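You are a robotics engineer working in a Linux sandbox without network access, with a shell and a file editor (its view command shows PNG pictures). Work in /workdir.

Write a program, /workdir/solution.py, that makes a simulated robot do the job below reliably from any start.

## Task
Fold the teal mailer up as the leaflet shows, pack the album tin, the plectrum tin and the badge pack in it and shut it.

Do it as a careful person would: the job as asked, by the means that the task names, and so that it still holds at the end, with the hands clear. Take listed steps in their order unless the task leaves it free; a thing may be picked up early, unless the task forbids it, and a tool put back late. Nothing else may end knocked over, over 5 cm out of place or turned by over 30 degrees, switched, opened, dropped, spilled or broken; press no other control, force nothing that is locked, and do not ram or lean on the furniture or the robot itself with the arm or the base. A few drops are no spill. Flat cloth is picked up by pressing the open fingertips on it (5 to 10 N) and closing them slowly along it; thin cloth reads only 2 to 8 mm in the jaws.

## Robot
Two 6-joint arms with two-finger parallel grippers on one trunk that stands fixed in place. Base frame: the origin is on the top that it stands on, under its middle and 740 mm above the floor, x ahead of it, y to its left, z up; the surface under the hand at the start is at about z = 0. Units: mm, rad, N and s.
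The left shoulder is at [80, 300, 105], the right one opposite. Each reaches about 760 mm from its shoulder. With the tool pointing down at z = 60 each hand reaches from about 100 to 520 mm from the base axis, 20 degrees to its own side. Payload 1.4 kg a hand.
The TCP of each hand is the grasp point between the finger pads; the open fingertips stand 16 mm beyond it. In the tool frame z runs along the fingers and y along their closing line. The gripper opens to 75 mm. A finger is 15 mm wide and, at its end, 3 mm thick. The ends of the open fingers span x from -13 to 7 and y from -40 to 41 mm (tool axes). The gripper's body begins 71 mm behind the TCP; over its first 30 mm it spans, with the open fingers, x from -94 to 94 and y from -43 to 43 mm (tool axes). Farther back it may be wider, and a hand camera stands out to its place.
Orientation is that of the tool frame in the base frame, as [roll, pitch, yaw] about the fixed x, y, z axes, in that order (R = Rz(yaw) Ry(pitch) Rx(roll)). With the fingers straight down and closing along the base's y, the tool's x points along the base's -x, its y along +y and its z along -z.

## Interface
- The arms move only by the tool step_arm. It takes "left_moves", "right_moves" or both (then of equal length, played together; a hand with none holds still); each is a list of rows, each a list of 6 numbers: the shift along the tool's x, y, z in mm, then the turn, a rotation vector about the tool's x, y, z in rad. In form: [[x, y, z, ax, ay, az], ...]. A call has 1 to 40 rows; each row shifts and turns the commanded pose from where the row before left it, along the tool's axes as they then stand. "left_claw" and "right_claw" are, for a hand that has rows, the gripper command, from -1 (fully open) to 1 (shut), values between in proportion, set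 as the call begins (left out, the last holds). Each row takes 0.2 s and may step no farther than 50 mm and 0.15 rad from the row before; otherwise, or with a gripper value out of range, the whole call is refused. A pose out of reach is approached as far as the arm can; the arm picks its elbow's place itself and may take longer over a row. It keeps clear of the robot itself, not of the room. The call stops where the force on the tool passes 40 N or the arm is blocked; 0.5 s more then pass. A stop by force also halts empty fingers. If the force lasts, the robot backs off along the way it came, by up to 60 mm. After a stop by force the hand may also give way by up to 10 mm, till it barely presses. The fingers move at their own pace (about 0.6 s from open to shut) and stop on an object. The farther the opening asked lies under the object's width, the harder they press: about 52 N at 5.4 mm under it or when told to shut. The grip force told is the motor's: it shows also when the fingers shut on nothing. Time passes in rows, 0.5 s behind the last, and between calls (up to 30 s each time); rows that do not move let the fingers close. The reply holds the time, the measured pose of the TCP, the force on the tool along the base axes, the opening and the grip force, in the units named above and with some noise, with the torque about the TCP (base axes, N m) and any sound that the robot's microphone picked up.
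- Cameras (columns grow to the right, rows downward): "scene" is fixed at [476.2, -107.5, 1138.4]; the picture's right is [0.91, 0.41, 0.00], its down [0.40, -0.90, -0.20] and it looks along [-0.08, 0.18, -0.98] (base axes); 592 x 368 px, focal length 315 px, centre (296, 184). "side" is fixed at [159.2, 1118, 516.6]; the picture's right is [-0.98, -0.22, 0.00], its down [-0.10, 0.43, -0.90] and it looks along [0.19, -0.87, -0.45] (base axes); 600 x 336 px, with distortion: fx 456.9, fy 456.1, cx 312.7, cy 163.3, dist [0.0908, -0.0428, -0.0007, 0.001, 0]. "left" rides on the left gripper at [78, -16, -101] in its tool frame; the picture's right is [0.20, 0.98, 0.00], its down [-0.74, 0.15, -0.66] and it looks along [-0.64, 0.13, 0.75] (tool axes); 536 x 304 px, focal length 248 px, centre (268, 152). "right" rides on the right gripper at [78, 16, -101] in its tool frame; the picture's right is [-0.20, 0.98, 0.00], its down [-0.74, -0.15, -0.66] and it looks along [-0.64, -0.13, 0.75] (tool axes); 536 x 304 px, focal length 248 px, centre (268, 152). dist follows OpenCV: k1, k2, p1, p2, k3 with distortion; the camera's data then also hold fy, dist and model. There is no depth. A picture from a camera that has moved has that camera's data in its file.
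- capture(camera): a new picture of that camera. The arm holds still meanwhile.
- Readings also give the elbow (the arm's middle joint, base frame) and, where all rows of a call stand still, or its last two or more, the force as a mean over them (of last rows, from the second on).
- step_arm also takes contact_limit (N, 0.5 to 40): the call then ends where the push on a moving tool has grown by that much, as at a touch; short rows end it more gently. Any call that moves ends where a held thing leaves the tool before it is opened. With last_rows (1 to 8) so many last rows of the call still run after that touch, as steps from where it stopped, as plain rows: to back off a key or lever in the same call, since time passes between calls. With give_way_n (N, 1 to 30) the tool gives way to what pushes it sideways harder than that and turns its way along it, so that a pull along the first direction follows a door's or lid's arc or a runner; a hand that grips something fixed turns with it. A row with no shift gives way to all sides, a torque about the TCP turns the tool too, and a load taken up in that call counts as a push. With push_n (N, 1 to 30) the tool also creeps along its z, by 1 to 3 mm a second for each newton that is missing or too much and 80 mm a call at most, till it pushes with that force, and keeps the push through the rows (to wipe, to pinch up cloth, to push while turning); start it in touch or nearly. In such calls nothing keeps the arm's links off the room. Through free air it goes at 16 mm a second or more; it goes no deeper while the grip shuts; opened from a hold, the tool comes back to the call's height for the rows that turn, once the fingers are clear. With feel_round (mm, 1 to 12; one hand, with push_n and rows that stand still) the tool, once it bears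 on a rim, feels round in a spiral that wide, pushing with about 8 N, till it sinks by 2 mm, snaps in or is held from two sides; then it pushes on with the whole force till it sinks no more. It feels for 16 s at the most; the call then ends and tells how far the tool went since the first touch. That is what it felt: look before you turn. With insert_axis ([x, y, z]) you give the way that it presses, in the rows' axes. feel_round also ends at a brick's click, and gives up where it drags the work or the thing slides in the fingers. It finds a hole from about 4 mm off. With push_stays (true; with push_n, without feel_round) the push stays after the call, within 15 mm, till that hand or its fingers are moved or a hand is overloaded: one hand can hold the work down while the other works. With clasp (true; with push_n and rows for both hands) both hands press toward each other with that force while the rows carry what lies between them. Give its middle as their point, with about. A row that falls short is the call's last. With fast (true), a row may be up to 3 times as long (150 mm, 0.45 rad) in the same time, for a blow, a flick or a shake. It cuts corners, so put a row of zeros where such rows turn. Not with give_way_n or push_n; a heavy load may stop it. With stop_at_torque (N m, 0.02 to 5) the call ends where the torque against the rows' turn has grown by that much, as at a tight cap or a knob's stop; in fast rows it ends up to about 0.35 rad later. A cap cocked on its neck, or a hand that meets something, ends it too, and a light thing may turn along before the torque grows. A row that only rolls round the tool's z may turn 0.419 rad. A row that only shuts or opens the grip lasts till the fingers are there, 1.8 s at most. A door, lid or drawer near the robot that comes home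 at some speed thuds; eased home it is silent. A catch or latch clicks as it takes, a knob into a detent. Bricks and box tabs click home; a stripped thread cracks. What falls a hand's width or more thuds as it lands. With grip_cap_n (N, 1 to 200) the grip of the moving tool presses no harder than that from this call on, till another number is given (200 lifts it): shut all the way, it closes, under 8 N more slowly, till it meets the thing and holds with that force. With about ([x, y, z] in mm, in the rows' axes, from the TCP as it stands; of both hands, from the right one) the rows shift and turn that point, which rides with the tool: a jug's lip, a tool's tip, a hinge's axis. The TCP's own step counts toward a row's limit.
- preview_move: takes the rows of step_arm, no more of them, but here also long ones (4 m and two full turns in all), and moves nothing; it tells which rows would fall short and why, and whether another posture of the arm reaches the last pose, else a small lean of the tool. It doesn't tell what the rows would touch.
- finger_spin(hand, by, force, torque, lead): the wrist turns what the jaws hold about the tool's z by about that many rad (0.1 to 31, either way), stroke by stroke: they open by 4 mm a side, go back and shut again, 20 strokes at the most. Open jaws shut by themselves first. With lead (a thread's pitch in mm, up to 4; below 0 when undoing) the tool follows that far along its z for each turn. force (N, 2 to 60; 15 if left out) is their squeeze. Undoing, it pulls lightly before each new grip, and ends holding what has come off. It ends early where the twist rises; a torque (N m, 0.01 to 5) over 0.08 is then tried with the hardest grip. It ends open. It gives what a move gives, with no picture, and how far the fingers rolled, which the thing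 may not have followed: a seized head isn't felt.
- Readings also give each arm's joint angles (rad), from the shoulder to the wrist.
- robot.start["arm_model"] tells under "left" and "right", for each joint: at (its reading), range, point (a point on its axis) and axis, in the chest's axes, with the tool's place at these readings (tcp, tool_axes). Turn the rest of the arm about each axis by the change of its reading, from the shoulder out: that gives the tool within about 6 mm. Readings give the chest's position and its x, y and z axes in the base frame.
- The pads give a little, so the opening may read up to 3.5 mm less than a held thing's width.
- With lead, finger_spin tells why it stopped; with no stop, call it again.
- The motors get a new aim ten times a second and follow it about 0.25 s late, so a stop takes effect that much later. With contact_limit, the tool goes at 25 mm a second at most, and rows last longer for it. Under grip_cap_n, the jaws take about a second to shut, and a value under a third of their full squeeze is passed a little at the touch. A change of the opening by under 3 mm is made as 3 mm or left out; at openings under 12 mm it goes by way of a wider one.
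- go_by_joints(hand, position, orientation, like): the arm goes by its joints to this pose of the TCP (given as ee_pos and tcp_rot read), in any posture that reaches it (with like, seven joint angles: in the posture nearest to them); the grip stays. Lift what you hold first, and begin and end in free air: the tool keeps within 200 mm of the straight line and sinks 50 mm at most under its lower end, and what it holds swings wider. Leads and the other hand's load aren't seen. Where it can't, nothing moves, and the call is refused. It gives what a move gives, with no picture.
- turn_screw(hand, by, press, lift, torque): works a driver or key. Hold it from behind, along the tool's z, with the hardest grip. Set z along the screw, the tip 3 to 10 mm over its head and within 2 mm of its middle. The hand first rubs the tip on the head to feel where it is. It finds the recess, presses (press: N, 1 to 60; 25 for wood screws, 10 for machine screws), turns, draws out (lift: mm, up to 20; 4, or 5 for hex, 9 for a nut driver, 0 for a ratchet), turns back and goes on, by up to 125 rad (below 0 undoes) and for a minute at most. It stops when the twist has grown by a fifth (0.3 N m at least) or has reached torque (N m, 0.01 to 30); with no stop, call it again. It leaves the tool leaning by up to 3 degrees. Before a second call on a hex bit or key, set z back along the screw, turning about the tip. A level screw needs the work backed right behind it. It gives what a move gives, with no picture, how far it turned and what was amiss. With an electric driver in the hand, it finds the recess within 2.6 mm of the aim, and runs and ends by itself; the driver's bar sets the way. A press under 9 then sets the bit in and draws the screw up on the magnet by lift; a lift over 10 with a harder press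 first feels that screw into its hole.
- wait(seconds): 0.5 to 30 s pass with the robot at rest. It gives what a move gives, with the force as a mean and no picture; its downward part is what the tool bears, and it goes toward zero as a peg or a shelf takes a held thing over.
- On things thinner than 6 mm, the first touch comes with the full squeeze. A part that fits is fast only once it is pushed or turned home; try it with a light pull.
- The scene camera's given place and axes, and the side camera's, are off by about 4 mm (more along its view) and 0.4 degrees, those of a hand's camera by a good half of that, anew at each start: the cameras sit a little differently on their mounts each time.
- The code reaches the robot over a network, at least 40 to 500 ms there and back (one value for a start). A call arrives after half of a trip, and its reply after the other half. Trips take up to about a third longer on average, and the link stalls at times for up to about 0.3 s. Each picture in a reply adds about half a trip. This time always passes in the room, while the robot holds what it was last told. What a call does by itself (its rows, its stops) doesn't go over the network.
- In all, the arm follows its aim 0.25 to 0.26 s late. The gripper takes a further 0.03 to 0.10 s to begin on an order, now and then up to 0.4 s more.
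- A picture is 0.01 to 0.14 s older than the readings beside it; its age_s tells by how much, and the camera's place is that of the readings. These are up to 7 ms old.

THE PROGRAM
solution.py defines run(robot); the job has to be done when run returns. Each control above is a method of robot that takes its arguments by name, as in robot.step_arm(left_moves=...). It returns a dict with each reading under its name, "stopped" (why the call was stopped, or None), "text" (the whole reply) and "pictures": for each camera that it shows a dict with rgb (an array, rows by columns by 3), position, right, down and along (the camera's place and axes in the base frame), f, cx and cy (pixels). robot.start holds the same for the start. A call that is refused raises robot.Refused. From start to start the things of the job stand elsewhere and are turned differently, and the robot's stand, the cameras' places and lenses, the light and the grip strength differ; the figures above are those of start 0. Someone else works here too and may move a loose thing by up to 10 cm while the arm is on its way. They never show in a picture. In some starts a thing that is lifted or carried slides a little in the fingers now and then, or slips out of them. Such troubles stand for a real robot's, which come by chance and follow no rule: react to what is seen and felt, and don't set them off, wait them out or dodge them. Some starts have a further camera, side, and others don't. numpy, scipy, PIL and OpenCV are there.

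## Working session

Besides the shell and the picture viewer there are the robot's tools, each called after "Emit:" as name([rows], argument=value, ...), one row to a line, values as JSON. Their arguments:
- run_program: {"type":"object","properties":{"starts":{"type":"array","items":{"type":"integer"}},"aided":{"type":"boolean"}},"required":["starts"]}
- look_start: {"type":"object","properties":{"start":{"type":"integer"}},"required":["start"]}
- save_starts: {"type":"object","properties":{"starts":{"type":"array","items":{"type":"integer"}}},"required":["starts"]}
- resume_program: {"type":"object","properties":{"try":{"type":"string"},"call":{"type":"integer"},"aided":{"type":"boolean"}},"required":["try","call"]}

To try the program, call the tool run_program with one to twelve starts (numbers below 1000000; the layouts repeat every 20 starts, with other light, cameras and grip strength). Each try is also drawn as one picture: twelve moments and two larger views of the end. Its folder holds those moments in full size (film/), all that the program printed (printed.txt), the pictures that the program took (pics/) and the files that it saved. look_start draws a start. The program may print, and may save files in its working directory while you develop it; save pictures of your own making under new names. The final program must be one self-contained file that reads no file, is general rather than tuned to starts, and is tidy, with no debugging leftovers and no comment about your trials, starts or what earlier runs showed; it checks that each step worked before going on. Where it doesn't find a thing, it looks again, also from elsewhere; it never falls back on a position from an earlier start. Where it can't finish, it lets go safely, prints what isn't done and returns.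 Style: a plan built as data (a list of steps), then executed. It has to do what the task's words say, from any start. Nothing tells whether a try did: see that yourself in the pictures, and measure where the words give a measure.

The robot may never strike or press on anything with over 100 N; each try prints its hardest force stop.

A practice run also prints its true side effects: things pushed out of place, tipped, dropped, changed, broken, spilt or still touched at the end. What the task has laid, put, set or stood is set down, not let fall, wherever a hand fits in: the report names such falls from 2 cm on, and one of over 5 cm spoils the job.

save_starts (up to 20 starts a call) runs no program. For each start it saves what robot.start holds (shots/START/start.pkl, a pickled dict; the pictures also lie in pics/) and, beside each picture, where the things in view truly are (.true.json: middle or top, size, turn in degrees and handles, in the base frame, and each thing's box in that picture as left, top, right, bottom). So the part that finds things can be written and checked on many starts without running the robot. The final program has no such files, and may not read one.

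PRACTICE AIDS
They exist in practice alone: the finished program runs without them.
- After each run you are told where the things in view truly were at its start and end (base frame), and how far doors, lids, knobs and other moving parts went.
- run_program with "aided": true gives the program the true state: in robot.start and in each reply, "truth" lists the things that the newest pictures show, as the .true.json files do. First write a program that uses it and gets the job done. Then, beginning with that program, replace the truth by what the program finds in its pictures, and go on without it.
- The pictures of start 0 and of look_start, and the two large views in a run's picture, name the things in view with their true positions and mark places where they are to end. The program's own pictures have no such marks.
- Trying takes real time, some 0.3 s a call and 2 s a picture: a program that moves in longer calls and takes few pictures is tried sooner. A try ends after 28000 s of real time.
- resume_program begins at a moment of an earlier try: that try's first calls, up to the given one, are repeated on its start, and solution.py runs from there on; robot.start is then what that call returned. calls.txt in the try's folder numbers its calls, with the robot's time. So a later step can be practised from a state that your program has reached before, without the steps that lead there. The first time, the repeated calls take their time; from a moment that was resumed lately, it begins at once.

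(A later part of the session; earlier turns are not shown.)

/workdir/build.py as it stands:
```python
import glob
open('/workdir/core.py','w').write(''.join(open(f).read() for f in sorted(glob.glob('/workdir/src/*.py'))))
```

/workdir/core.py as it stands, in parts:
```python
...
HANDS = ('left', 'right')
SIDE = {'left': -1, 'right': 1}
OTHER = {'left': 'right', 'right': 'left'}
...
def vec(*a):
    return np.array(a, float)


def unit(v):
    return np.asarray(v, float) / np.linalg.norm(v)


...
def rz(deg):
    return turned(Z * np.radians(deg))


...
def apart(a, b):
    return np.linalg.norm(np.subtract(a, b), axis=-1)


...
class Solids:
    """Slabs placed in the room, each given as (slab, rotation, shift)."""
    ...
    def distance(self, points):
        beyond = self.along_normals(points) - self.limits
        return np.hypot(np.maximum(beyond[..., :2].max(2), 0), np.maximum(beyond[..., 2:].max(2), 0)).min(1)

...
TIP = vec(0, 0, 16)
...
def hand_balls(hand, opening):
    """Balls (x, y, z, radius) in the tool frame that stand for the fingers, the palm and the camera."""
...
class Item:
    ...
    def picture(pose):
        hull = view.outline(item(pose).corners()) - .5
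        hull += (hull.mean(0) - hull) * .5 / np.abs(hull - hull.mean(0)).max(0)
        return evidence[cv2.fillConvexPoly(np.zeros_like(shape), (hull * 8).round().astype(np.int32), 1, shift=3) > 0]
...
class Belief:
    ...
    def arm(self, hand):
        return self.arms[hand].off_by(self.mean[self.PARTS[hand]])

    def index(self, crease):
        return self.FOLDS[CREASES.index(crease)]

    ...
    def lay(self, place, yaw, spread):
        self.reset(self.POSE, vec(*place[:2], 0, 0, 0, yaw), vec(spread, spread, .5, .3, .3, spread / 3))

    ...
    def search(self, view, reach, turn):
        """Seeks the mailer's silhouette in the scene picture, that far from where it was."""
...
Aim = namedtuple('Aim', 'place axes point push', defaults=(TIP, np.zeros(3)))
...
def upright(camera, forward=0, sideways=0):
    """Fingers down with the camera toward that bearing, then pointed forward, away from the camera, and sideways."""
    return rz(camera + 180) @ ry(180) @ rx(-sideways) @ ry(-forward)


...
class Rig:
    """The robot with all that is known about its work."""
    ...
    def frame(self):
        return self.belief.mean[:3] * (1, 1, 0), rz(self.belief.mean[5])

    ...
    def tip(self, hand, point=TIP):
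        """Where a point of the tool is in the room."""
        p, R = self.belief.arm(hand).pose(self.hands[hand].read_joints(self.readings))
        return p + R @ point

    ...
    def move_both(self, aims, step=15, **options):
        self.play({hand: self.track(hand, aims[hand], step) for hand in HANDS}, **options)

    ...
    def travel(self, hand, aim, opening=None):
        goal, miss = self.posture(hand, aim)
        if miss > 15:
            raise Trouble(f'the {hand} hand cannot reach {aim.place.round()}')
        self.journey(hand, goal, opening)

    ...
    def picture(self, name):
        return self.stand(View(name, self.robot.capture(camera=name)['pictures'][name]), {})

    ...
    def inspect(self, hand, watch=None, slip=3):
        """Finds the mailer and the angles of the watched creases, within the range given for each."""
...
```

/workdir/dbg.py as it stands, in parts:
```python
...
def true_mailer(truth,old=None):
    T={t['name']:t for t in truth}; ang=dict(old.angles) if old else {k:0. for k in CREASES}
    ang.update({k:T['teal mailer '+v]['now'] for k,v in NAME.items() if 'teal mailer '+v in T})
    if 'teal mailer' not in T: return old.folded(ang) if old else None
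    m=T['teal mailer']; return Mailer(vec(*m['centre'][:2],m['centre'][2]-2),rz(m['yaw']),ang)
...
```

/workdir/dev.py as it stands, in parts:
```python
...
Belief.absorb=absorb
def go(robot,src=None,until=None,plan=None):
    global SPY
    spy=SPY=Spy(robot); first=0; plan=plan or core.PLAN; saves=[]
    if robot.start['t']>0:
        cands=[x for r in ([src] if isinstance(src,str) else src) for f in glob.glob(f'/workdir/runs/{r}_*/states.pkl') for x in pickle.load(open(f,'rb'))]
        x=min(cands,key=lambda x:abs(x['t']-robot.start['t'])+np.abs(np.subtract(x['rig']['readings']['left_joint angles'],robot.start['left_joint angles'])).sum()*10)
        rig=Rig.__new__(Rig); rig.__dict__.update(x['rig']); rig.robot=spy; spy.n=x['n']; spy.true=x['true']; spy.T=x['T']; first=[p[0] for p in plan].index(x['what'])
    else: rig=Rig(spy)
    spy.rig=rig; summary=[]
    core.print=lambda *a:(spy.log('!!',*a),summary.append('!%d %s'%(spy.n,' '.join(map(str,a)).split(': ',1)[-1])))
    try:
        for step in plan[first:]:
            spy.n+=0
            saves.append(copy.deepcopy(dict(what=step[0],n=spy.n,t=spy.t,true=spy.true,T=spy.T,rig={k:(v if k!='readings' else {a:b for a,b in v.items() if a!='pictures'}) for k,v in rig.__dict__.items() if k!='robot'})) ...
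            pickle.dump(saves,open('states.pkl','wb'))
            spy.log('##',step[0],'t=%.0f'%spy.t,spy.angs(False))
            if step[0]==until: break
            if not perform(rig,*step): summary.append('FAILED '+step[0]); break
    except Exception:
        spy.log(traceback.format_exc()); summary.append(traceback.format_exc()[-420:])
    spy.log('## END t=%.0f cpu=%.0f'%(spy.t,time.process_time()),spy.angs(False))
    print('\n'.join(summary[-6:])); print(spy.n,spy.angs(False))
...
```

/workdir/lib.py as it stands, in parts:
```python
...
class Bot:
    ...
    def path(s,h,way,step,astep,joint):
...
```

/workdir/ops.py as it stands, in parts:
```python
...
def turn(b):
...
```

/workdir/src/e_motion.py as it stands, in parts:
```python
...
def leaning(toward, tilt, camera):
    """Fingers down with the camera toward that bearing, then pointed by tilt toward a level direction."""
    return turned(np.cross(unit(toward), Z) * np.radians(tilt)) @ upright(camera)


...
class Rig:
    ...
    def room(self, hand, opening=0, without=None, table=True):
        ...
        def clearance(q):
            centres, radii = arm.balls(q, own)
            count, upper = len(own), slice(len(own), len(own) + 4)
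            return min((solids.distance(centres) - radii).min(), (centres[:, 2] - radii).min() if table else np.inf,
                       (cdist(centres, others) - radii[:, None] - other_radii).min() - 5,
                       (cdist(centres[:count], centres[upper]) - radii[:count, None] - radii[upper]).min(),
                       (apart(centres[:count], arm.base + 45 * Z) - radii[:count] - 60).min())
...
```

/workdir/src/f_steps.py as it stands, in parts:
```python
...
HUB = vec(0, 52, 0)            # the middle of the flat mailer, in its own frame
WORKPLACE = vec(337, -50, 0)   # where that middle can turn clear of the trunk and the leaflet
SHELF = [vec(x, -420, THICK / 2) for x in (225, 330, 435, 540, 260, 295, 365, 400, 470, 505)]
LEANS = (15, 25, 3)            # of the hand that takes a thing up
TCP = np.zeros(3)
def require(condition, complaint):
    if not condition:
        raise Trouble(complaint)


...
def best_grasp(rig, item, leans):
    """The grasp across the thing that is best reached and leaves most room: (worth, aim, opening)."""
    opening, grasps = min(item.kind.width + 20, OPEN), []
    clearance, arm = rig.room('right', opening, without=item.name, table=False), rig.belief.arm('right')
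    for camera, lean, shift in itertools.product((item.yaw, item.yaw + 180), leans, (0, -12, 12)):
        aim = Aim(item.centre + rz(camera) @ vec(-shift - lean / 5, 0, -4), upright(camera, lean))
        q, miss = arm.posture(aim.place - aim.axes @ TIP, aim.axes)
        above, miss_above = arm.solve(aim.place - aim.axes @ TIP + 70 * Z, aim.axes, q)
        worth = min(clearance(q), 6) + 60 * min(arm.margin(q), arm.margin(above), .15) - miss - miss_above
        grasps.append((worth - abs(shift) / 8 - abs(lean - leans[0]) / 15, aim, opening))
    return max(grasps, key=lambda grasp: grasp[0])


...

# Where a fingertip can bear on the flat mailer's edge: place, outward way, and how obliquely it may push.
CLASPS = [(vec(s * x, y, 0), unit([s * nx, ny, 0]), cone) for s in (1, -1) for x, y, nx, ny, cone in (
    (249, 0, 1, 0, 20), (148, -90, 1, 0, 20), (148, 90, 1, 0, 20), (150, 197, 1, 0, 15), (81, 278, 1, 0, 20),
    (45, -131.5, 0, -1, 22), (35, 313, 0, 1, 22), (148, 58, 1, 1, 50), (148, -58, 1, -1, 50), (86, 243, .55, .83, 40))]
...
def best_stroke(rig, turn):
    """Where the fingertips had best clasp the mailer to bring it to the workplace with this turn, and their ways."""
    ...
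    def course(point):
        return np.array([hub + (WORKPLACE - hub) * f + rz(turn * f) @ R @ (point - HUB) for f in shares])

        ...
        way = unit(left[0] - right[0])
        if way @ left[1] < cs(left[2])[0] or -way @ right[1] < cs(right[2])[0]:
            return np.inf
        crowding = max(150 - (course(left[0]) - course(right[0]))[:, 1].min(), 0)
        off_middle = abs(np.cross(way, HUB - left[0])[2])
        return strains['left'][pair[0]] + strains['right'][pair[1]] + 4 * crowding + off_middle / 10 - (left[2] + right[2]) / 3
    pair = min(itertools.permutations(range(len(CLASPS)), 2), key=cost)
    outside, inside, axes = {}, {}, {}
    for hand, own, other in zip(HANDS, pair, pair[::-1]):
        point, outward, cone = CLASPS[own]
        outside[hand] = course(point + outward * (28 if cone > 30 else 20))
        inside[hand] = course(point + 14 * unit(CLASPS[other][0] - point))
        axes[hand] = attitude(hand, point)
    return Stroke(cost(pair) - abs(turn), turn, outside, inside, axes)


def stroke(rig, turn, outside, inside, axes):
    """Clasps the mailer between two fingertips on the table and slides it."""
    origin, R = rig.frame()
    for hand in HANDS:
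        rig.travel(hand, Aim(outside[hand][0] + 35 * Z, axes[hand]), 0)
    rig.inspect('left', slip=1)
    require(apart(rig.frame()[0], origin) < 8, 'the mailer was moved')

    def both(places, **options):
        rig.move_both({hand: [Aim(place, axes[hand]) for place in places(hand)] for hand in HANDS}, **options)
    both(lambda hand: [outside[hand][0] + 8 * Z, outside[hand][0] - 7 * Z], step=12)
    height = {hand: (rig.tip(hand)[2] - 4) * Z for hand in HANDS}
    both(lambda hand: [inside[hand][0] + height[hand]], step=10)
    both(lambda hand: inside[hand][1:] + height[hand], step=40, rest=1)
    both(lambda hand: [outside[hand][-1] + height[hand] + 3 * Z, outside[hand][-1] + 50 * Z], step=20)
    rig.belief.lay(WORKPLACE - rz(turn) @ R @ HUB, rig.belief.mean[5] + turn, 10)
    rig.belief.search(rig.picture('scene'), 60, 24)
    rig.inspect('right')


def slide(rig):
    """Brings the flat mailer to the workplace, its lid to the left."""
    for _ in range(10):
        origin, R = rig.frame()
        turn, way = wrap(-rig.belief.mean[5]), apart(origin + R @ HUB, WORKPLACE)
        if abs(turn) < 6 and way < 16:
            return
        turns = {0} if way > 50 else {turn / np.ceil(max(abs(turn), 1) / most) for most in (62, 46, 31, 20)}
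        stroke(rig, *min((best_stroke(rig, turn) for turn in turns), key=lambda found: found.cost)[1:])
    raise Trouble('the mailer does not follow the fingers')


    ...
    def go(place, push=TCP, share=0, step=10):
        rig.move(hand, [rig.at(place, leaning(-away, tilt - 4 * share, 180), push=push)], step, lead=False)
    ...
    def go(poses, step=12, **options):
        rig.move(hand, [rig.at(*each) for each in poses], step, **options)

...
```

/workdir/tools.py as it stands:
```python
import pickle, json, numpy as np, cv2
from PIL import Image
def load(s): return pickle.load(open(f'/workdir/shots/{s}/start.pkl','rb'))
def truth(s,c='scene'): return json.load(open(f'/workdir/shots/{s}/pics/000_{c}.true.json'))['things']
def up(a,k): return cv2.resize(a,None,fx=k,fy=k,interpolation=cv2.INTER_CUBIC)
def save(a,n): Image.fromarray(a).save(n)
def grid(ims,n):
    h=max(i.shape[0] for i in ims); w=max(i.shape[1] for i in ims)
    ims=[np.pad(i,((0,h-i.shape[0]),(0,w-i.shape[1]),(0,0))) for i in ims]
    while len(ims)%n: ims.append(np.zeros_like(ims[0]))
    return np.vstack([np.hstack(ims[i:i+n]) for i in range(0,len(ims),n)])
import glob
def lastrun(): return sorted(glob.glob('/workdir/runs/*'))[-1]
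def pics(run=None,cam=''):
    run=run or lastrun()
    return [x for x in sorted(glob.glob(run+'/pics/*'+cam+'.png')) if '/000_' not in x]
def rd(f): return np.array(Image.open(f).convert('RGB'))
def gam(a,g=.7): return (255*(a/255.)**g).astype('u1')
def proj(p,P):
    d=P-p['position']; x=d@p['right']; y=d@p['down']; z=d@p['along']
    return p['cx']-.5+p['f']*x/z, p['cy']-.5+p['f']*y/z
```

```bash
cd /workdir; sed -n 1,105p runs/049_start0/log.txt | cut -c1-170; sed -n '3,6p' runs/049_start0/calls.txt | cut -c1-120
```

```text
0 ## find the mailer t=0  @213,84,0,-88
1 go_home>travel  l[-38,443,150] e[-3,0,-0] F[2,1,2] w75.0 
2 go_home>travel  r[-36,-445,151] e[-1,-2,1] F[3,-1,2] w75.0 
3   LOOK scene d[7,-1,0.1]
3 ## line the cameras up t=4  @213,84,0,-88
4 vantage  l[-7,92,74] e[4,0,2] F[-1,0,-1] 
5   LOOK left d[3,2,0.0]
6 vantage  l[-13,-32,115] e[-0,-2,1] F[1,2,2] 
7   LOOK left d[-3,2,0.2]
8 vantage  l[138,43,62] e[-2,-1,-0] F[-5,-1,-2] 
9   LOOK left d[-3,1,0.2]
10 go_home>travel  l[-356,68,149] e[-1,-1,-1] F[-1,3,2] w75.0 
11 vantage  r[97,102,83] e[-1,-3,-2] F[2,-3,-2] 
12   LOOK right d[-1,1,0.3]
13 vantage  r[47,15,139] e[-0,-2,-3] F[3,0,-4] 
14   LOOK right d[-1,1,0.4]
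15 vantage  r[154,198,64] e[1,0,1] F[-1,-1,2] 
16   LOOK right d[-1,1,0.4]
17 go_home>travel  r[530,30,151] e[-0,-0,1] F[1,2,-1] w75.0 
17 ## lay the things aside t=39  @213,84,0,-88
21 locate>travel  r[268,7,129] e[2,1,-1] F[-0,3,2] w75.0 
24 lay_aside>pick>travel  r[317,169,74] e[1,0,0] F[-1,-4,-0] w75.0 
26 lay_aside>pick  r[315,165,4] e[0,-0,0] F[0,1,2] w75.0 
27 lay_aside>pick>grip  r[315,165,3] e[0,-0,-1] F[0,-3,2] w55.2 
28 lay_aside>pick  r[316,164,51] e[1,-1,-3] F[-0,-0,-3] 
29 lay_aside>travel  r[504,-5,51] e[-1,1,1] F[1,2,0] 
30 lay_aside  r[504,-8,4] e[-1,-2,-1] F[-0,0,3] 
31 lay_aside>release>grip  r[503,-7,3] e[-2,-1,-1] F[1,0,1] w68.1 
32 lay_aside  r[505,-6,63] e[-0,0,-1] F[0,1,-3] 
35 lay_aside>pick>locate>travel  r[266,8,128] e[1,1,-2] F[2,-1,-2] w75.0 
37 lay_aside>pick>travel  r[230,269,75] e[3,-0,1] F[2,-6,-1] w75.0 
39 lay_aside>pick  r[231,267,5] e[3,-0,1] F[-0,1,2] w65.1 
40 lay_aside>pick>grip  r[230,267,5] e[3,-0,1] F[0,-1,2] w42.8 
41 lay_aside>pick  r[231,266,48] e[4,-1,-6] F[-1,0,-2] 
42 lay_aside>travel  r[510,100,49] e[0,0,-1] F[1,1,2] 
43 lay_aside  r[509,98,5] e[-0,-2,-1] F[-1,-0,2] 
44 lay_aside>release>grip  r[510,97,5] e[-0,-2,-1] F[0,-0,1] w56.8 
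45 lay_aside  r[510,98,64] e[0,-1,-1] F[-1,-2,-4] 
48 lay_aside>pick>draw_near>travel  r[383,364,50] e[-1,-4,-0] F[0,-5,-1] w0.0 
49 lay_aside>pick>draw_near  r[382,257,56] e[-1,-1,-4] F[1,-4,-2] 
51 lay_aside>pick>travel  r[385,208,74] e[0,-2,-0] F[1,-7,-3] w74.5 
53 lay_aside>pick  r[384,205,5] e[-0,-2,1] F[1,-0,2] w68.5 
54 lay_aside>pick>grip  r[384,205,4] e[-0,-1,0] F[-0,-0,2] w46.9 
55 lay_aside>pick  r[383,206,51] e[-1,-1,-3] F[-1,1,-2] 
56 lay_aside>travel  r[514,203,48] e[0,-2,-2] F[1,5,0] 
57 lay_aside  r[514,203,6] e[-0,-2,1] F[1,3,1] 
58 lay_aside>release>grip  r[513,201,4] e[-1,-3,-1] F[-1,-1,1] w60.0 
59 lay_aside  r[514,203,63] e[-0,-2,-2] F[-1,1,-2] 
60 ## slide the mailer into place t=97  @213,84,0,-88
61 stroke>travel  l[-167,76,36] e[1,-2,1] F[1,3,2] w0.0 
62 stroke>travel  r[167,78,33] e[-0,-0,-2] F[-2,3,-0] w0.0 
64   LOOK left d[-4,1,0.6]
65 stroke  l[-169,80,-3] e[-1,-1,4] F[1,0,10] r[168,78,-1] e[-0,-2,6] F[-1,1,10] 
66 stroke  l[-148,68,-2] e[-14,6,4] F[-0,4,7] r[156,63,0] e[22,2,5] F[6,-2,4]  @211,82,0,-88
67 stroke  l[-18,125,-3] e[-25,-3,4] F[-8,-2,2] r[286,120,-0] e[11,-7,4] F[2,-3,3]  @271,-46,0,-88
68 stroke  l[-27,147,48] e[0,-1,-2] F[-2,-3,-2] r[307,145,47] e[-2,-2,-3] F[0,-0,-3] 
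71   LOOK right d[-2,1,-0.1]
72 stroke>travel  l[-167,76,34] e[0,-2,-1] F[-0,-0,-1] w0.0 
73 stroke>travel  r[167,77,33] e[-1,-1,-2] F[-1,4,1] w0.0 
75   LOOK left d[-2,2,-0.1]
76 stroke  l[-165,76,-2] e[2,-2,4] F[0,1,7] r[168,77,-0] e[-1,-1,6] F[1,4,8] 
77 stroke  l[-150,62,-3] e[-16,4,4] F[-6,-2,2] r[153,64,-0] e[18,6,4] F[4,5,3]  @270,-49,0,-88
78 stroke  l[-135,4,-2] e[-22,-3,4] F[-2,0,1] r[146,113,-0] e[26,-25,4] F[4,-6,3]  @270,-78,0,-68
79 stroke  l[-154,8,50] e[-2,0,-0] F[-2,-3,-3] r[141,172,48] e[0,-0,-2] F[-0,4,-2]  @272,-78,0,-67
82   LOOK right d[-1,1,0.6]
83 stroke>travel  l[-170,78,35] e[-2,0,-0] F[0,-0,1] w0.0 
84 stroke>travel  r[166,-77,37] e[-1,1,2] F[-1,1,1] w0.0 
86   LOOK left d[-1,2,0.6]
87 stroke  l[-169,78,-2] e[-1,-0,5] F[0,-0,8] r[168,-79,-1] e[-0,-1,6] F[-1,0,11] 
88 stroke  l[-158,66,-3] e[-23,13,3] F[-4,2,4] r[158,-74,-1] e[23,-22,4] F[4,-6,5] 
89 stroke  l[-142,7,-2] e[-31,9,4] F[-6,2,3] r[185,45,-0] e[13,-13,5] F[2,-4,3]  @306,-85,0,-38
90 stroke  l[-154,5,48] e[-1,4,-2] F[-2,-1,-4] r[212,55,48] e[-2,0,-2] F[1,-0,-3]  @307,-87,0,-37
93   LOOK right d[-2,2,0.3]
94 stroke>travel  l[-100,270,35] e[1,4,-0] F[0,-0,0] w0.0 
95 stroke>travel  r[46,-153,35] e[1,-1,-0] F[3,2,1] w0.0 
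97   LOOK left d[-2,2,0.3]
98 stroke  l[-102,268,-2] e[-1,2,5] F[-0,0,8] r[43,-153,-1] e[-2,-1,6] F[1,-2,11] 
99 stroke  l[-90,243,-2] e[-9,14,4] F[-5,2,2] r[42,-150,-1] e[2,-32,4] F[0,-7,6] 
100 stroke  l[-173,148,-2] e[-6,7,5] F[2,2,6] r[134,-83,-0] e[-4,-18,5] F[-2,-3,2]  @368,-102,0,-3
101 stroke  l[-204,159,51] e[1,0,1] F[0,-1,-4] r[160,-88,47] e[-2,1,-3] F[-1,-1,-1] 
104   LOOK right d[-2,3,0.9]
105 stroke>travel  l[-105,267,35] e[-3,1,-0] F[-3,0,-0] w0.0 
106 stroke>travel  r[45,-152,33] e[0,-0,-2] F[-3,-0,0] w0.0 
108   LOOK left d[-2,2,0.9]
109 stroke  l[-102,266,-2] e[-1,0,5] F[-1,-0,7] r[44,-151,-0] e[-1,-0,7] F[2,1,9] 
110 stroke  l[-100,258,-3] e[-19,28,3] F[-5,6,4] r[40,-126,0] e[-0,-8,4] F[-4,-2,3]  @369,-97,0,-2
111 stroke  l[-119,232,-2] e[-0,8,5] F[3,-1,4] r[25,-124,1] e[9,-5,5] F[4,-2,3]  @381,-97,0,2
112 stroke  l[-140,261,50] e[-0,1,-0] F[-2,1,-4] r[21,-152,49] e[-1,0,-1] F[-3,-1,-3] 
115   LOOK right d[-2,2,0.6]
116 stroke>travel  l[-104,266,33] e[-2,0,-2] F[-3,1,-0] w0.0 
117 stroke>travel  r[46,-151,37] e[2,1,2] F[-5,-1,-1] w0.0 
119   LOOK left d[-2,2,0.6]
120 stroke  l[-104,267,-2] e[-2,1,5] F[-1,-1,10] r[45,-150,1] e[0,2,8] F[2,-1,8] 
121 stroke  l[-101,262,-3] e[-20,32,4] F[-4,6,4] r[42,-123,1] e[1,-5,4] F[-1,-2,0]  @381,-89,0,3
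122 stroke  l[-112,238,-2] e[1,10,5] F[3,-1,5] r[10,-125,1] e[18,1,4] F[5,0,1]  @386,-92,0,5
123 stroke  l[-130,266,49] e[1,0,-1] F[0,1,-2] r[-4,-158,49] e[-0,1,-1] F[4,1,-1] 
126   LOOK right d[-2,3,0.1]
127 stroke>travel  l[-101,268,33] e[1,2,-2] F[-3,1,-1] w0.0 
128 stroke>travel  r[44,-150,35] e[-1,2,0] F[-4,-2,-1] w0.0 
130   LOOK left d[-3,3,0.1]
131 stroke  l[-102,269,-2] e[-1,2,5] F[0,-1,10] r[44,-149,1] e[-1,3,8] F[2,-0,9] 
132 stroke  l[-100,262,-3] e[-18,32,4] F[-4,7,4] r[41,-125,1] e[0,-7,5] F[1,-1,2]  @386,-86,0,6
133 stroke  l[-104,248,-2] e[4,20,5] F[4,1,4] r[2,-130,2] e[20,-1,5] F[6,1,2] 
134 stroke  l[-124,268,51] e[1,2,1] F[-2,0,-3] r[-17,-161,48] e[-1,2,-2] F[-2,0,-2] 
137   LOOK right d[-2,2,0.1]
3 4.5 s capture
4 9.8 s step_arm
5 9.9 s capture
6 14.3 s step_arm
```

```bash
cd /workdir; python - <<'E'
p='src/f_steps.py'; s=open(p).read()
s=s.replace('''        outside[hand] = course(point + outward * (28 if cone > 30 else 20))
        inside[hand] = course(point + 14 * unit(CLASPS[other][0] - point))
''','''        outside[hand] = course(point + outward * (24 if cone > 30 else 16))
        inside[hand] = course(point + outward * (8 if cone > 30 else 5))
''')
s=s.replace("    for hand, own, other in zip(HANDS, pair, pair[::-1]):\n        point, outward, cone = CLASPS[own]","    for hand, index in zip(HANDS, pair):\n        point, outward, cone = CLASPS[index]")
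a=s.index("    def both(places, **options):"); b=s.index("    rig.belief.lay(WORKPLACE - rz(turn)")
s=s[:a]+'''    def both(aims, **options):
        rig.move_both({hand: [Aim(place, axes[hand], TIP, push) for place, push in aims(hand)] for hand in HANDS}, **options)

    def clasping(hand):
        return [(own + table[hand], 5 * unit(other - own)) for own, other in zip(inside[hand], inside[OTHER[hand]])]
    both(lambda hand: [(outside[hand][0] + height * Z, TCP) for height in (8, -6)], step=12)
    table = {hand: (rig.tip(hand)[2] - 1) * Z for hand in HANDS}
    both(lambda hand: [(outside[hand][0] + table[hand], TCP), clasping(hand)[0]], step=8)
    both(lambda hand: clasping(hand)[1:], step=40, rest=1)
    both(lambda hand: [(outside[hand][-1] + table[hand] + height * Z, TCP) for height in (2, 50)], step=15)
'''+s[b:]
s=s.replace("    for _ in range(10):\n        origin, R = rig.frame()\n        turn, way","    for _ in range(8):\n        origin, R = rig.frame()\n        turn, way")
open(p,'w').write(s)
p='dev.py'; s=open(p).read()
s=s.replace("def go(robot,src=None,until=None,plan=None):\n    global SPY\n","def go(robot,src=None,until=None,plan=None,tries=1):\n    global SPY\n    core.TRIES=tries\n")
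open(p,'w').write(s)
E
python build.py; cat > solution.py <<'E'
import sys; sys.path.insert(0,'/workdir'); import dev
def run(robot): dev.go(robot,src='049')
E
```

```text
(no output)
```

Emit:
resume_program(try="049_start0", call=60, aided=true)

```text
start 0: the program ran to its end; ended at 191 s after 88 calls; force stops 0; side effects: none; picture: runs/050_start0/film.png
truly, at the start (base frame, mm): teal mailer middle [213.0, 84.0, 2.0], turned -88.0 degrees; album tin middle [390.0, -226.0, 8.0], turned -145.0 degrees; teal mailer inside top [217.0, 84.0, 3.0], turned -88.0 degrees; plectrum tin middle [542.0, -287.0, 8.0], turned -101.0 degrees; badge pack middle [487.0, -135.0, 8.0], turned 1.0 degrees; teal mailer left lid wing middle [398.0, 205.0, 2.0], turned to 0.0 degrees (shut 90.0, open 0.0); teal mailer left back ear middle [302.0, 209.0, 2.0], turned to 0.0 degrees (shut 90.0, open 0.0); teal mailer left inner wall middle [205.0, 298.0, 2.0], turned to 0.0 degrees (shut 90.0, open 0.0); teal mailer left wall top middle [206.0, 259.0, 2.0], turned to 0.0 degrees (shut 90.0, open 0.0); teal mailer lid middle [402.0, 91.0, 2.0], turned to -0.0 degrees (shut 90.0, open 0.0); teal mailer left outer wall middle [208.0, 219.0, 2.0], turned to -0.0 degrees (shut 90.0, open 0.0); teal mailer tuck flap middle [492.0, 94.0, 2.0], turned to -0.0 degrees (shut 90.0, open 0.0); teal mailer back wall middle [308.0, 87.0, 2.0], turned to -0.0 degrees (shut 90.0, open 0.0); teal mailer right inner wall middle [220.0, -130.0, 2.0], turned to 0.0 degrees (shut 90.0, open 0.0); teal mailer right lid wing middle [406.0, -23.0, 2.0], turned to 0.0 degrees (shut 90.0, open 0.0); teal mailer right wall top middle [219.0, -91.0, 2.0], turned to 0.0 degrees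 (shut 90.0, open 0.0)
truly, at the end (base frame, mm): teal mailer middle [381.0, -98.0, 2.0], turned -10.0 degrees; album tin middle [226.0, -421.0, 8.0], turned -179.0 degrees; teal mailer inside top [382.0, -95.0, 3.0], turned -10.0 degrees; plectrum tin middle [434.0, -422.0, 8.0], turned 0.0 degrees; badge pack middle [330.0, -423.0, 8.0], turned 0.0 degrees; teal mailer front wall middle [365.0, -192.0, 2.0], turned to -0.0 degrees (shut 90.0, open 0.0); teal mailer left lid wing middle [302.0, 108.0, 2.0], turned to -0.0 degrees (shut 90.0, open 0.0); teal mailer left front ear middle [245.0, -170.0, 2.0], turned to 0.1 degrees (shut 90.0, open 0.0); teal mailer tuck flap middle [431.0, 177.0, 2.0], turned to 0.1 degrees (shut 90.0, open 0.0); teal mailer right front ear middle [484.0, -213.0, 2.0], turned to 0.1 degrees (shut 90.0, open 0.0); teal mailer lid middle [415.0, 88.0, 2.0], turned to -0.0 degrees (shut 90.0, open 0.0); teal mailer left back ear middle [279.0, 16.0, 2.0], turned to 0.2 degrees (shut 90.0, open 0.0); teal mailer left outer wall middle [249.0, -75.0, 2.0], turned to -0.0 degrees (shut 90.0, open 0.0); teal mailer back wall middle [398.0, -4.0, 2.0], turned to 0.0 degrees (shut 90.0, open 0.0); teal mailer right outer wall middle [514.0, -122.0, 2.0], turned to 0.0 degrees (shut 90.0, open 0.0); teal mailer left wall top middle [209.0, -68.0, 2.0], turned to 0.0 degrees (shut 90.0, open 0.0)
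truly, parts that move: teal mailer left lid wing turns from 90 (shut) to 0 (open) degrees: 0 at the start, 0 to 0.1 on the way, -0 at the end; teal mailer left back ear turns from 90 (shut) to 0 (open) degrees: 0 at the start, 0 to 0.4 on the way, 0.2 at the end; teal mailer left inner wall turns from 90 (shut) to 0 (open) degrees: 0 at the start, 0 to 0 on the way, 0 at the end; teal mailer left wall top turns from 90 (shut) to 0 (open) degrees: 0 at the start, 0 to 0.1 on the way, 0 at the end; teal mailer lid turns from 90 (shut) to 0 (open) degrees: -0 at the start, -0.1 to -0 on the way, -0 at the end; teal mailer left outer wall turns from 90 (shut) to 0 (open) degrees: -0 at the start, -0 to -0 on the way, -0 at the end; teal mailer tuck flap turns from 90 (shut) to 0 (open) degrees: -0 at the start, -0 to 0.1 on the way, 0.1 at the end; teal mailer back wall turns from 90 (shut) to 0 (open) degrees: -0 at the start, -0 to -0 on the way, 0 at the end
!148 the mailer does not follow the fingers.
FAILED slide the mailer into place
148  @381,-98,0,-10
```

```bash
cd /workdir; grep -vE "travel|LOOK" runs/050_start0/log.txt | cut -c1-170
```

```text
60 ## slide the mailer into place t=98  @213,84,0,-88
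65 stroke  l[-165,77,-3] e[-1,-1,3] F[1,-1,8] r[164,75,-0] e[-1,-2,6] F[-0,1,9] 
66 stroke  l[-134,70,-2] e[19,3,2] F[-1,2,0] r[121,73,7] e[-33,7,8] F[0,1,-0]  @212,68,0,-89
67 stroke  l[17,143,2] e[30,9,6] F[-3,-3,-1] r[266,136,0] e[-29,3,2] F[-0,-3,-0]  @243,-20,0,-92
68 stroke  l[-25,145,44] e[-1,0,-2] F[-0,1,-2] r[306,143,46] e[1,-1,-3] F[1,-2,-4] 
76 stroke  l[-164,75,-3] e[-0,-0,3] F[1,1,7] r[164,74,-1] e[-2,-1,5] F[1,-1,9] 
77 stroke  l[-127,69,-0] e[26,5,4] F[2,4,-1] r[129,69,4] e[-26,5,5] F[-1,2,1]  @242,-40,0,-93
78 stroke  l[-94,116,2] e[31,7,5] F[-4,-4,-1] r[152,109,3] e[-30,0,4] F[-0,-4,1]  @255,-55,0,-91
79 stroke  l[-138,120,43] e[-2,-1,-3] F[-1,-2,-2] r[194,119,48] e[0,-1,-1] F[-0,-2,-2]  @259,-63,0,-91
87 stroke  l[-164,74,-2] e[0,-1,4] F[1,-0,7] r[167,74,-0] e[1,-1,6] F[0,0,10] 
88 stroke  l[-147,72,-1] e[6,8,3] F[-5,2,-1] r[152,71,0] e[-2,7,1] F[5,4,1]  @259,-65,0,-92
89 stroke  l[-152,21,-1] e[-1,9,2] F[-1,1,0] r[123,141,0] e[10,-26,2] F[7,-2,3]  @279,-77,0,-69
90 stroke  l[-171,19,45] e[-4,3,-2] F[-0,-0,-3] r[121,182,44] e[3,-1,-4] F[-1,-0,-2]  @283,-77,0,-68
98 stroke  l[-166,75,-3] e[-1,-0,3] F[1,0,9] r[167,-77,-1] e[2,-2,5] F[-1,-1,10] 
99 stroke  l[-146,67,-2] e[8,3,2] F[-10,1,-0] r[154,-68,-0] e[-0,-5,2] F[6,-5,3]  @288,-80,0,-69
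100 stroke  l[-137,-8,-1] e[-1,7,2] F[-9,-0,0] r[189,33,0] e[-2,-16,2] F[5,-5,0]  @306,-94,0,-38
101 stroke  l[-152,-12,45] e[-1,-1,-1] F[0,-0,-3] r[209,44,46] e[2,-2,-3] F[-1,2,-1] 
109 stroke  l[-100,264,-2] e[-1,1,4] F[0,1,7] r[43,-148,-1] e[-2,-0,5] F[2,-1,11] 
110 stroke  l[-83,228,-1] e[7,-22,2] F[-0,0,1] r[38,-131,-0] e[-6,5,2] F[2,-4,4]  @327,-117,0,-31
111 stroke  l[-156,145,5] e[34,-15,8] F[2,1,1] r[109,-76,-0] e[-39,-4,1] F[-4,-3,2]  @378,-97,0,-14
112 stroke  l[-206,165,46] e[-1,0,-0] F[-0,0,-2] r[154,-81,47] e[-0,0,-2] F[0,-1,-2]  @384,-99,0,-12
120 stroke  l[-103,262,-2] e[-3,-1,4] F[-1,-2,8] r[45,-147,0] e[0,-0,6] F[2,1,8] 
121 stroke  l[-82,237,-1] e[8,-13,2] F[-6,4,-1] r[37,-122,1] e[-8,14,2] F[-0,-3,0]  @413,-105,0,-7
122 stroke  l[-125,212,3] e[19,-21,6] F[3,-1,0] r[-2,-128,0] e[6,25,1] F[6,0,2]  @386,-98,0,-12
123 stroke  l[-153,248,45] e[-0,1,-2] F[0,-0,-3] r[-9,-163,46] e[-0,1,-3] F[0,1,-2] 
131 stroke  l[-101,264,-2] e[-2,0,4] F[0,-1,8] r[44,-148,1] e[-1,-0,7] F[0,2,7] 
132 stroke  l[-79,227,1] e[12,-22,4] F[-3,1,1] r[36,-121,1] e[-9,15,1] F[-3,-3,1]  @413,-101,0,-6
133 stroke  l[-125,207,2] e[19,-25,5] F[4,-1,1] r[-7,-131,1] e[2,23,1] F[5,0,1]  @383,-99,0,-12
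134 stroke  l[-154,247,47] e[-1,1,0] F[1,-1,-2] r[-10,-166,48] e[-1,-1,-2] F[-3,-1,-2] 
142 stroke  l[-101,263,-2] e[-2,0,4] F[-1,0,9] r[45,-149,0] e[-0,-2,6] F[2,1,9] 
143 stroke  l[-82,234,-1] e[8,-16,2] F[-4,4,0] r[38,-124,1] e[-7,12,2] F[-2,-5,1]  @411,-106,0,-6
144 stroke  l[-123,211,2] e[19,-23,5] F[2,-1,0] r[0,-127,1] e[6,26,2] F[5,2,1]  @383,-99,0,-10
145 stroke  l[-152,247,46] e[-2,0,-1] F[1,-0,-3] r[-7,-164,45] e[-1,-1,-4] F[-0,0,-2]  @381,-98,0,-10
148 !! Trying to slide the mailer into place: the mailer does not follow the fingers.
148 ## END t=191 cpu=6  @381,-98,0,-10
```

```bash
cd /workdir; python - <<'E'
p='src/f_steps.py'; s=open(p).read()
a=s.index("# Where a fingertip can bear on"); b=s.index("def slide(rig):")
s=s[:a]+'''# Pairs of inner corners in the flat mailer's outline that cage it between two fingertips: (corner, way out of it).
CLASPS = [[(vec(s * x, y, 0), unit([s * out_x, out_y, 0])) for x, y, out_x, out_y in (corner, (-148, -59, -1, -1))][::order]
          for corner in ((148, 59, 1, 1), (81, 241, .8, .6)) for s in (1, -1) for order in (1, -1)]


def course(rig, point, turn):
    """The way of a point of the mailer as it goes to the workplace with this turn."""
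    origin, R = rig.frame()
    hub = origin + R @ HUB
    shares = np.linspace(0, 1, max(3, int(abs(turn) / 5), int(apart(hub, WORKPLACE) / 12)) + 1)
    return np.array([hub + (WORKPLACE - hub) * f + rz(turn * f) @ R @ (point - HUB) for f in shares])


def attitude(rig, hand, way):
    """The hand's axes for following a way on the table."""
    toward = rig.hands[hand].arm.base - way
    return upright(np.degrees(np.arctan2(*toward[len(toward) // 2, 1::-1])),
                   10 + max(0, np.linalg.norm(toward, axis=1).max() - 430) / 4.5)


def strain(rig, clasp, turn):
    """How awkward a stroke would be, less the turn that it gains."""
    ways = [course(rig, corner + 20 * out, turn) for corner, out in clasp]
    total = 2 * max(110 - (ways[0] - ways[1])[:, 1].min(), 0) - abs(turn)
    for hand, way in zip(HANDS, ways):
        balls, reach = hand_balls(hand, 0), apart(way, rig.hands[hand].arm.base)
        offsets = (balls[:, :3] - TIP) @ attitude(rig, hand, way).T
        gap = min((Solids(rig.fixtures).distance(place + offsets) - balls[:, 3]).min() for place in way[::3])
        total += np.maximum(((reach.max() - 450) / 2, 2 * (170 - reach.min()), 8 * (15 - gap)), 0).sum()
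    return total


def stroke(rig, clasp, turn):
    """Cages the mailer between two fingertips that bear lightly on the table, and slides it."""
    origin, R = rig.frame()
    outside, inside = ({hand: course(rig, corner + gap * out, turn) for hand, (corner, out) in zip(HANDS, clasp)}
                       for gap in (24, 6))
    axes = {hand: attitude(rig, hand, outside[hand]) for hand in HANDS}
    for hand in HANDS:
        rig.travel(hand, Aim(outside[hand][0] + 35 * Z, axes[hand]), 0)
    rig.inspect('left', slip=1)
    require(apart(rig.frame()[0], origin) < 8, 'the mailer was moved')

    def both(aims, **options):
        rig.move_both({hand: [Aim(place, axes[hand], TIP, push) for place, push in aims(hand)] for hand in HANDS}, **options)

    def caging(hand):
        """Places on the table, with the push that presses, squeezes and overcomes the tip's friction."""
        way, steps = inside[hand] + table[hand], np.diff(inside[hand], axis=0, prepend=inside[hand][:1])
        return [(place, 4.5 * unit(gap) + 2 * step / max(np.linalg.norm(step), 4) - 2.5 * Z)
                for place, gap, step in zip(way, inside[OTHER[hand]] - inside[hand], steps)]
    both(lambda hand: [(outside[hand][0] + height * Z, TCP) for height in (8, -6)], step=12)
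    table = {hand: (rig.tip(hand)[2] - .5) * Z for hand in HANDS}
    both(lambda hand: [(inside[hand][0] + table[hand], -2.5 * Z), caging(hand)[0]], step=8)
    both(lambda hand: caging(hand)[1:], step=40, rest=1)
    both(lambda hand: [(outside[hand][-1] + table[hand] + height * Z, TCP) for height in (2, 50)], step=15)
    rig.belief.lay(WORKPLACE - rz(turn) @ R @ HUB, rig.belief.mean[5] + turn, 10)
    rig.belief.search(rig.picture('scene'), 90, 36)
    rig.inspect('right')


'''+s[b:]
s=s.replace("        stroke(rig, *min((best_stroke(rig, turn) for turn in turns), key=lambda found: found.cost)[1:])","        stroke(rig, *min(itertools.product(CLASPS, turns), key=lambda choice: strain(rig, *choice)))")
s=s.replace("WORKPLACE = vec(337, -50, 0) ","WORKPLACE = vec(342, -55, 0) ").replace("if abs(turn) < 6 and way < 16:","if abs(turn) < 6 and way < 15:")
open(p,'w').write(s)
E
python build.py; cat > tmp/clasp.py <<'E'
import sys; sys.path.insert(0,'/workdir')
from dbg import *
from tools import *
class Rb: start=load(0)
rig=Rig(Rb)
for yaw in range(-180,181,20):
    rig.belief.lay(WORKPLACE-rz(yaw)@HUB,yaw,1); turn=-yaw
    turns={turn / np.ceil(max(abs(turn), 1) / most) for most in (62, 46, 31, 20)}
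    c,t=min(itertools.product(CLASPS, turns), key=lambda choice: strain(rig, *choice)); print(yaw,round(t),c[0][0][:2],c[1][0][:2],round(strain(rig,c,t)+abs(t)),end=' | ')
print()
for n in range(20):
    m=true_mailer(truth(n)); rig.belief.lay(m.place,m.yaw,1)
    c=min(CLASPS,key=lambda c:strain(rig,c,0)); print(n,round(strain(rig,c,0)),[int(apart(course(rig,x[0],0),rig.hands[h].arm.base).max()) for h,x in zip(HANDS,c)],end=' | ')
E
python tmp/clasp.py
```

```text
-180 60 [-148.  -59.] [148.  59.] 25 | -160 53 [-148.  -59.] [148.  59.] 0 | -140 47 [-148.  -59.] [148.  59.] 0 | -120 60 [-148.  -59.] [148.  59.] 0 | -100 50 [-148.  -59.] [148.  59.] 0 | -80 40 [-148.   59.] [148. -59.] 0 | -60 60 [-148.   59.] [148. -59.] 5 | -40 40 [-148.   59.] [148. -59.] 5 | -20 20 [-148.   59.] [148. -59.] 5 | 0 0 [ 81. 241.] [-148.  -59.] 1 | 20 -20 [ 81. 241.] [-148.  -59.] 2 | 40 -40 [ 81. 241.] [-148.  -59.] 2 | 60 -60 [ 81. 241.] [-148.  -59.] 2 | 80 -40 [ 81. 241.] [-148.  -59.] 0 | 100 -50 [148.  59.] [-148.  -59.] 0 | 120 -60 [148.  59.] [-148.  -59.] 25 | 140 -47 [148. -59.] [-148.   59.] 0 | 160 -53 [148. -59.] [-148.   59.] 5 | 180 -60 [148. -59.] [-81. 241.] 4 | 
0 0 [351, 254] | 1 0 [377, 358] | 2 2 [324, 448] | 3 0 [331, 371] | 4 64 [316, 263] | 5 0 [272, 420] | 6 0 [352, 409] | 7 74 [272, 339] | 8 203 [250, 548] | 9 49 [363, 543] | 10 0 [329, 311] | 11 0 [315, 286] | 12 35 [365, 442] | 13 0 [358, 278] | 14 73 [508, 204] | 15 0 [279, 271] | 16 0 [353, 375] | 17 0 [270, 387] | 18 165 [276, 392] | 19 0 [297, 337] | 
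```

Emit:
resume_program(try="049_start0", call=60, aided=true)

```text
start 0: the program ran to its end; ended at 113 s after 8 calls; force stops 0; side effects: none; picture: runs/051_start0/film.png
truly, at the start (base frame, mm): teal mailer middle [213.0, 84.0, 2.0], turned -88.0 degrees; album tin middle [390.0, -226.0, 8.0], turned -145.0 degrees; teal mailer inside top [217.0, 84.0, 3.0], turned -88.0 degrees; plectrum tin middle [542.0, -287.0, 8.0], turned -101.0 degrees; badge pack middle [487.0, -135.0, 8.0], turned 1.0 degrees; teal mailer left lid wing middle [398.0, 205.0, 2.0], turned to 0.0 degrees (shut 90.0, open 0.0); teal mailer left back ear middle [302.0, 209.0, 2.0], turned to 0.0 degrees (shut 90.0, open 0.0); teal mailer left inner wall middle [205.0, 298.0, 2.0], turned to 0.0 degrees (shut 90.0, open 0.0); teal mailer left wall top middle [206.0, 259.0, 2.0], turned to 0.0 degrees (shut 90.0, open 0.0); teal mailer lid middle [402.0, 91.0, 2.0], turned to -0.0 degrees (shut 90.0, open 0.0); teal mailer left outer wall middle [208.0, 219.0, 2.0], turned to -0.0 degrees (shut 90.0, open 0.0); teal mailer tuck flap middle [492.0, 94.0, 2.0], turned to -0.0 degrees (shut 90.0, open 0.0); teal mailer back wall middle [308.0, 87.0, 2.0], turned to -0.0 degrees (shut 90.0, open 0.0); teal mailer right inner wall middle [220.0, -130.0, 2.0], turned to 0.0 degrees (shut 90.0, open 0.0); teal mailer right lid wing middle [406.0, -23.0, 2.0], turned to 0.0 degrees (shut 90.0, open 0.0); teal mailer right wall top middle [219.0, -91.0, 2.0], turned to 0.0 degrees (shut 90.0, open 0.0)
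truly, at the end (base frame, mm): teal mailer middle [296.0, -63.0, 2.0], turned -88.0 degrees; album tin middle [226.0, -421.0, 8.0], turned -179.0 degrees; teal mailer inside top [300.0, -63.0, 3.0], turned -88.0 degrees; plectrum tin middle [434.0, -422.0, 8.0], turned 0.0 degrees; badge pack middle [330.0, -423.0, 8.0], turned 0.0 degrees; teal mailer right front ear middle [206.0, -188.0, 2.0], turned to 0.2 degrees (shut 90.0, open 0.0); teal mailer left back ear middle [385.0, 61.0, 2.0], turned to 0.5 degrees (shut 90.0, open 0.0); teal mailer left wall top middle [289.0, 111.0, 2.0], turned to 0.1 degrees (shut 90.0, open 0.0); teal mailer left outer wall middle [291.0, 72.0, 2.0], turned to 0.0 degrees (shut 90.0, open 0.0); teal mailer right wall top middle [302.0, -238.0, 2.0], turned to 0.0 degrees (shut 90.0, open 0.0); teal mailer right outer wall middle [300.0, -198.0, 2.0], turned to -0.0 degrees (shut 90.0, open 0.0); teal mailer left inner wall middle [288.0, 151.0, 2.0], turned to 0.0 degrees (shut 90.0, open 0.0); teal mailer right inner wall middle [303.0, -277.0, 2.0], turned to 0.0 degrees (shut 90.0, open 0.0); teal mailer left lid wing middle [481.0, 58.0, 2.0], turned to 0.0 degrees (shut 90.0, open 0.0); teal mailer front wall middle [200.0, -67.0, 2.0], turned to 0.0 degrees (shut 90.0, open 0.0); teal mailer back wall middle [391.0, -60.0, 2.0], turned to -0.0 degrees (shut 90.0, open 0.0)
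truly, parts that move: teal mailer left lid wing turns from 90 (shut) to 0 (open) degrees: 0 at the start, 0 to 0 on the way, 0 at the end; teal mailer left back ear turns from 90 (shut) to 0 (open) degrees: 0 at the start, 0 to 0.6 on the way, 0.5 at the end; teal mailer left inner wall turns from 90 (shut) to 0 (open) degrees: 0 at the start, 0 to 0 on the way, 0 at the end; teal mailer left wall top turns from 90 (shut) to 0 (open) degrees: 0 at the start, 0 to 0.1 on the way, 0.1 at the end; teal mailer lid turns from 90 (shut) to 0 (open) degrees: -0 at the start, -0 to -0 on the way, -0 at the end; teal mailer left outer wall turns from 90 (shut) to 0 (open) degrees: -0 at the start, -0 to -0 on the way, 0 at the end; teal mailer tuck flap turns from 90 (shut) to 0 (open) degrees: -0 at the start, -0 to -0 on the way, -0 at the end; teal mailer back wall turns from 90 (shut) to 0 (open) degrees: -0 at the start, -0 to -0 on the way, -0 at the end
!68 the arm fell short.
FAILED slide the mailer into place
68  @296,-63,0,-88
```

```bash
cd /workdir; cat runs/051_start0/log.txt | cut -c1-400
```

```text
60 ## slide the mailer into place t=98  @213,84,0,-88
61 stroke>travel  l[-164,75,36] e[1,-1,1] F[-0,2,1] w0.0 
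62 stroke>travel  r[164,-76,35] e[-1,0,0] F[-2,3,1] w0.0 
64   LOOK left d[-4,1,0.6]
65 stroke  l[-165,79,-3] e[-1,-1,3] F[1,0,10] r[165,-75,-0] e[1,-2,6] F[1,-1,10] 
66 stroke  l[-147,69,-2] e[5,2,1] F[-4,4,3] r[151,-67,0] e[-1,-6,1] F[7,-4,0] 
67 stroke  l[-2,144,-2] e[4,6,1] F[-7,-1,-0] r[299,12,-1] e[1,2,0] F[1,0,3]  @297,-60,0,-88
68 stroke  l[-10,149,-2] e[10,-1,-49] F[-3,-5,-1] r[310,4,2] e[-0,6,-48] F[-2,5,0]  @296,-63,0,-88 right hand out of reach, approached as far as the arm can: row 3 (row 3: the arm would meet the robot's body; short by 6.0 mm and 0.017 rad)
68 !! Trying to slide the mailer into place: the arm fell short.
68 ## END t=113 cpu=1  @296,-63,0,-88
```

```bash
cd /workdir; python - <<'E'
p='src/f_steps.py'; s=open(p).read()
a=s.index("def attitude(rig, hand, way):"); b=s.index("def strain(")
s=s[:a]+'''def attitude(rig, hand, way):
    """The hand's axes for following a way on the table: leaning out when far, the camera aside when near."""
    outward = way - rig.hands[hand].arm.base
    reach, middle = np.linalg.norm(outward, axis=1), outward[len(way) // 2]
    camera = np.degrees(np.arctan2(middle[1], middle[0])) + 180 + SIDE[hand] * np.interp(reach.min(), [160, 220], [65, 0])
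    return leaning(middle, np.interp(reach.min(), [160, 220], [2, 10]) + max(0, reach.max() - 430) / 4.5, camera)


'''+s[b:]
s=s.replace("2 * (170 - reach.min())","170 - reach.min()")
s=s.replace("for x in (225, 330, 435, 540, 260, 295, 365, 400, 470, 505)]","for x in (490, 385, 280, 520, 455, 420, 350, 315, 250)]").replace("LEANS = (15, 25, 3)            #","LEANS = (15, 25, 3, -10)       #")
open(p,'w').write(s)
p='src/e_motion.py'; s=open(p).read()
s=s.replace("- radii[:count, None] - radii[upper]).min(),","- radii[:count, None] - radii[upper]).min() - 5,")
open(p,'w').write(s)
p='src/f_steps.py'; s=open(p).read()
s=s.replace("""        worth = min(clearance(q), 6) + 60""","""        worth = min(clearance(q), clearance(above), 6) + 60""").replace("leans, (0, -12, 12))","leans, (0, -14, 14))")
open(p,'w').write(s)
E
python build.py; timeout 560 python tmp/fake.py "line the cameras up there" $(seq 0 19) 2>&1 | cut -c1-150 | tr '\n' ' '; grep -E "TIGHT|MARGIN|!!" /tmp/dry/log.txt | cut -c1-160 | head -40
```

```text
 86   86   89   78   86   86   89   101  !55 there is no room for the right hand. FAILED slide the mailer into place 55   64   78   100  !54 there is no room for the left hand. FAILED slide the mailer into place 54   97  !54 there is no room for the left hand. FAILED slide the mailer into place 54   75   75   86  !57 there is no room for the left hand. FAILED slide the mailer into place 57   86  43    MARGIN right 0.03 [2.5 1.2 0.6 0.  1.1 0.7]
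56    TIGHT left {'upper': 3, 'column': 19} [184. 348.  51.]
54    TIGHT right {'pole': -20, 'left front ear': 33} [104.  59.  51.]
55 !! Trying to slide the mailer into place: there is no room for the right hand.
53    TIGHT left {'upper': -44, 'column': -35} [131. 319.  51.]
54 !! Trying to slide the mailer into place: there is no room for the left hand.
53    TIGHT left {'upper': -49, 'column': 7} [ 27. 227.  51.]
54 !! Trying to slide the mailer into place: there is no room for the left hand.
56    TIGHT left {'upper': -35, 'column': -22} [132. 258.  51.]
57 !! Trying to slide the mailer into place: there is no room for the left hand.
```

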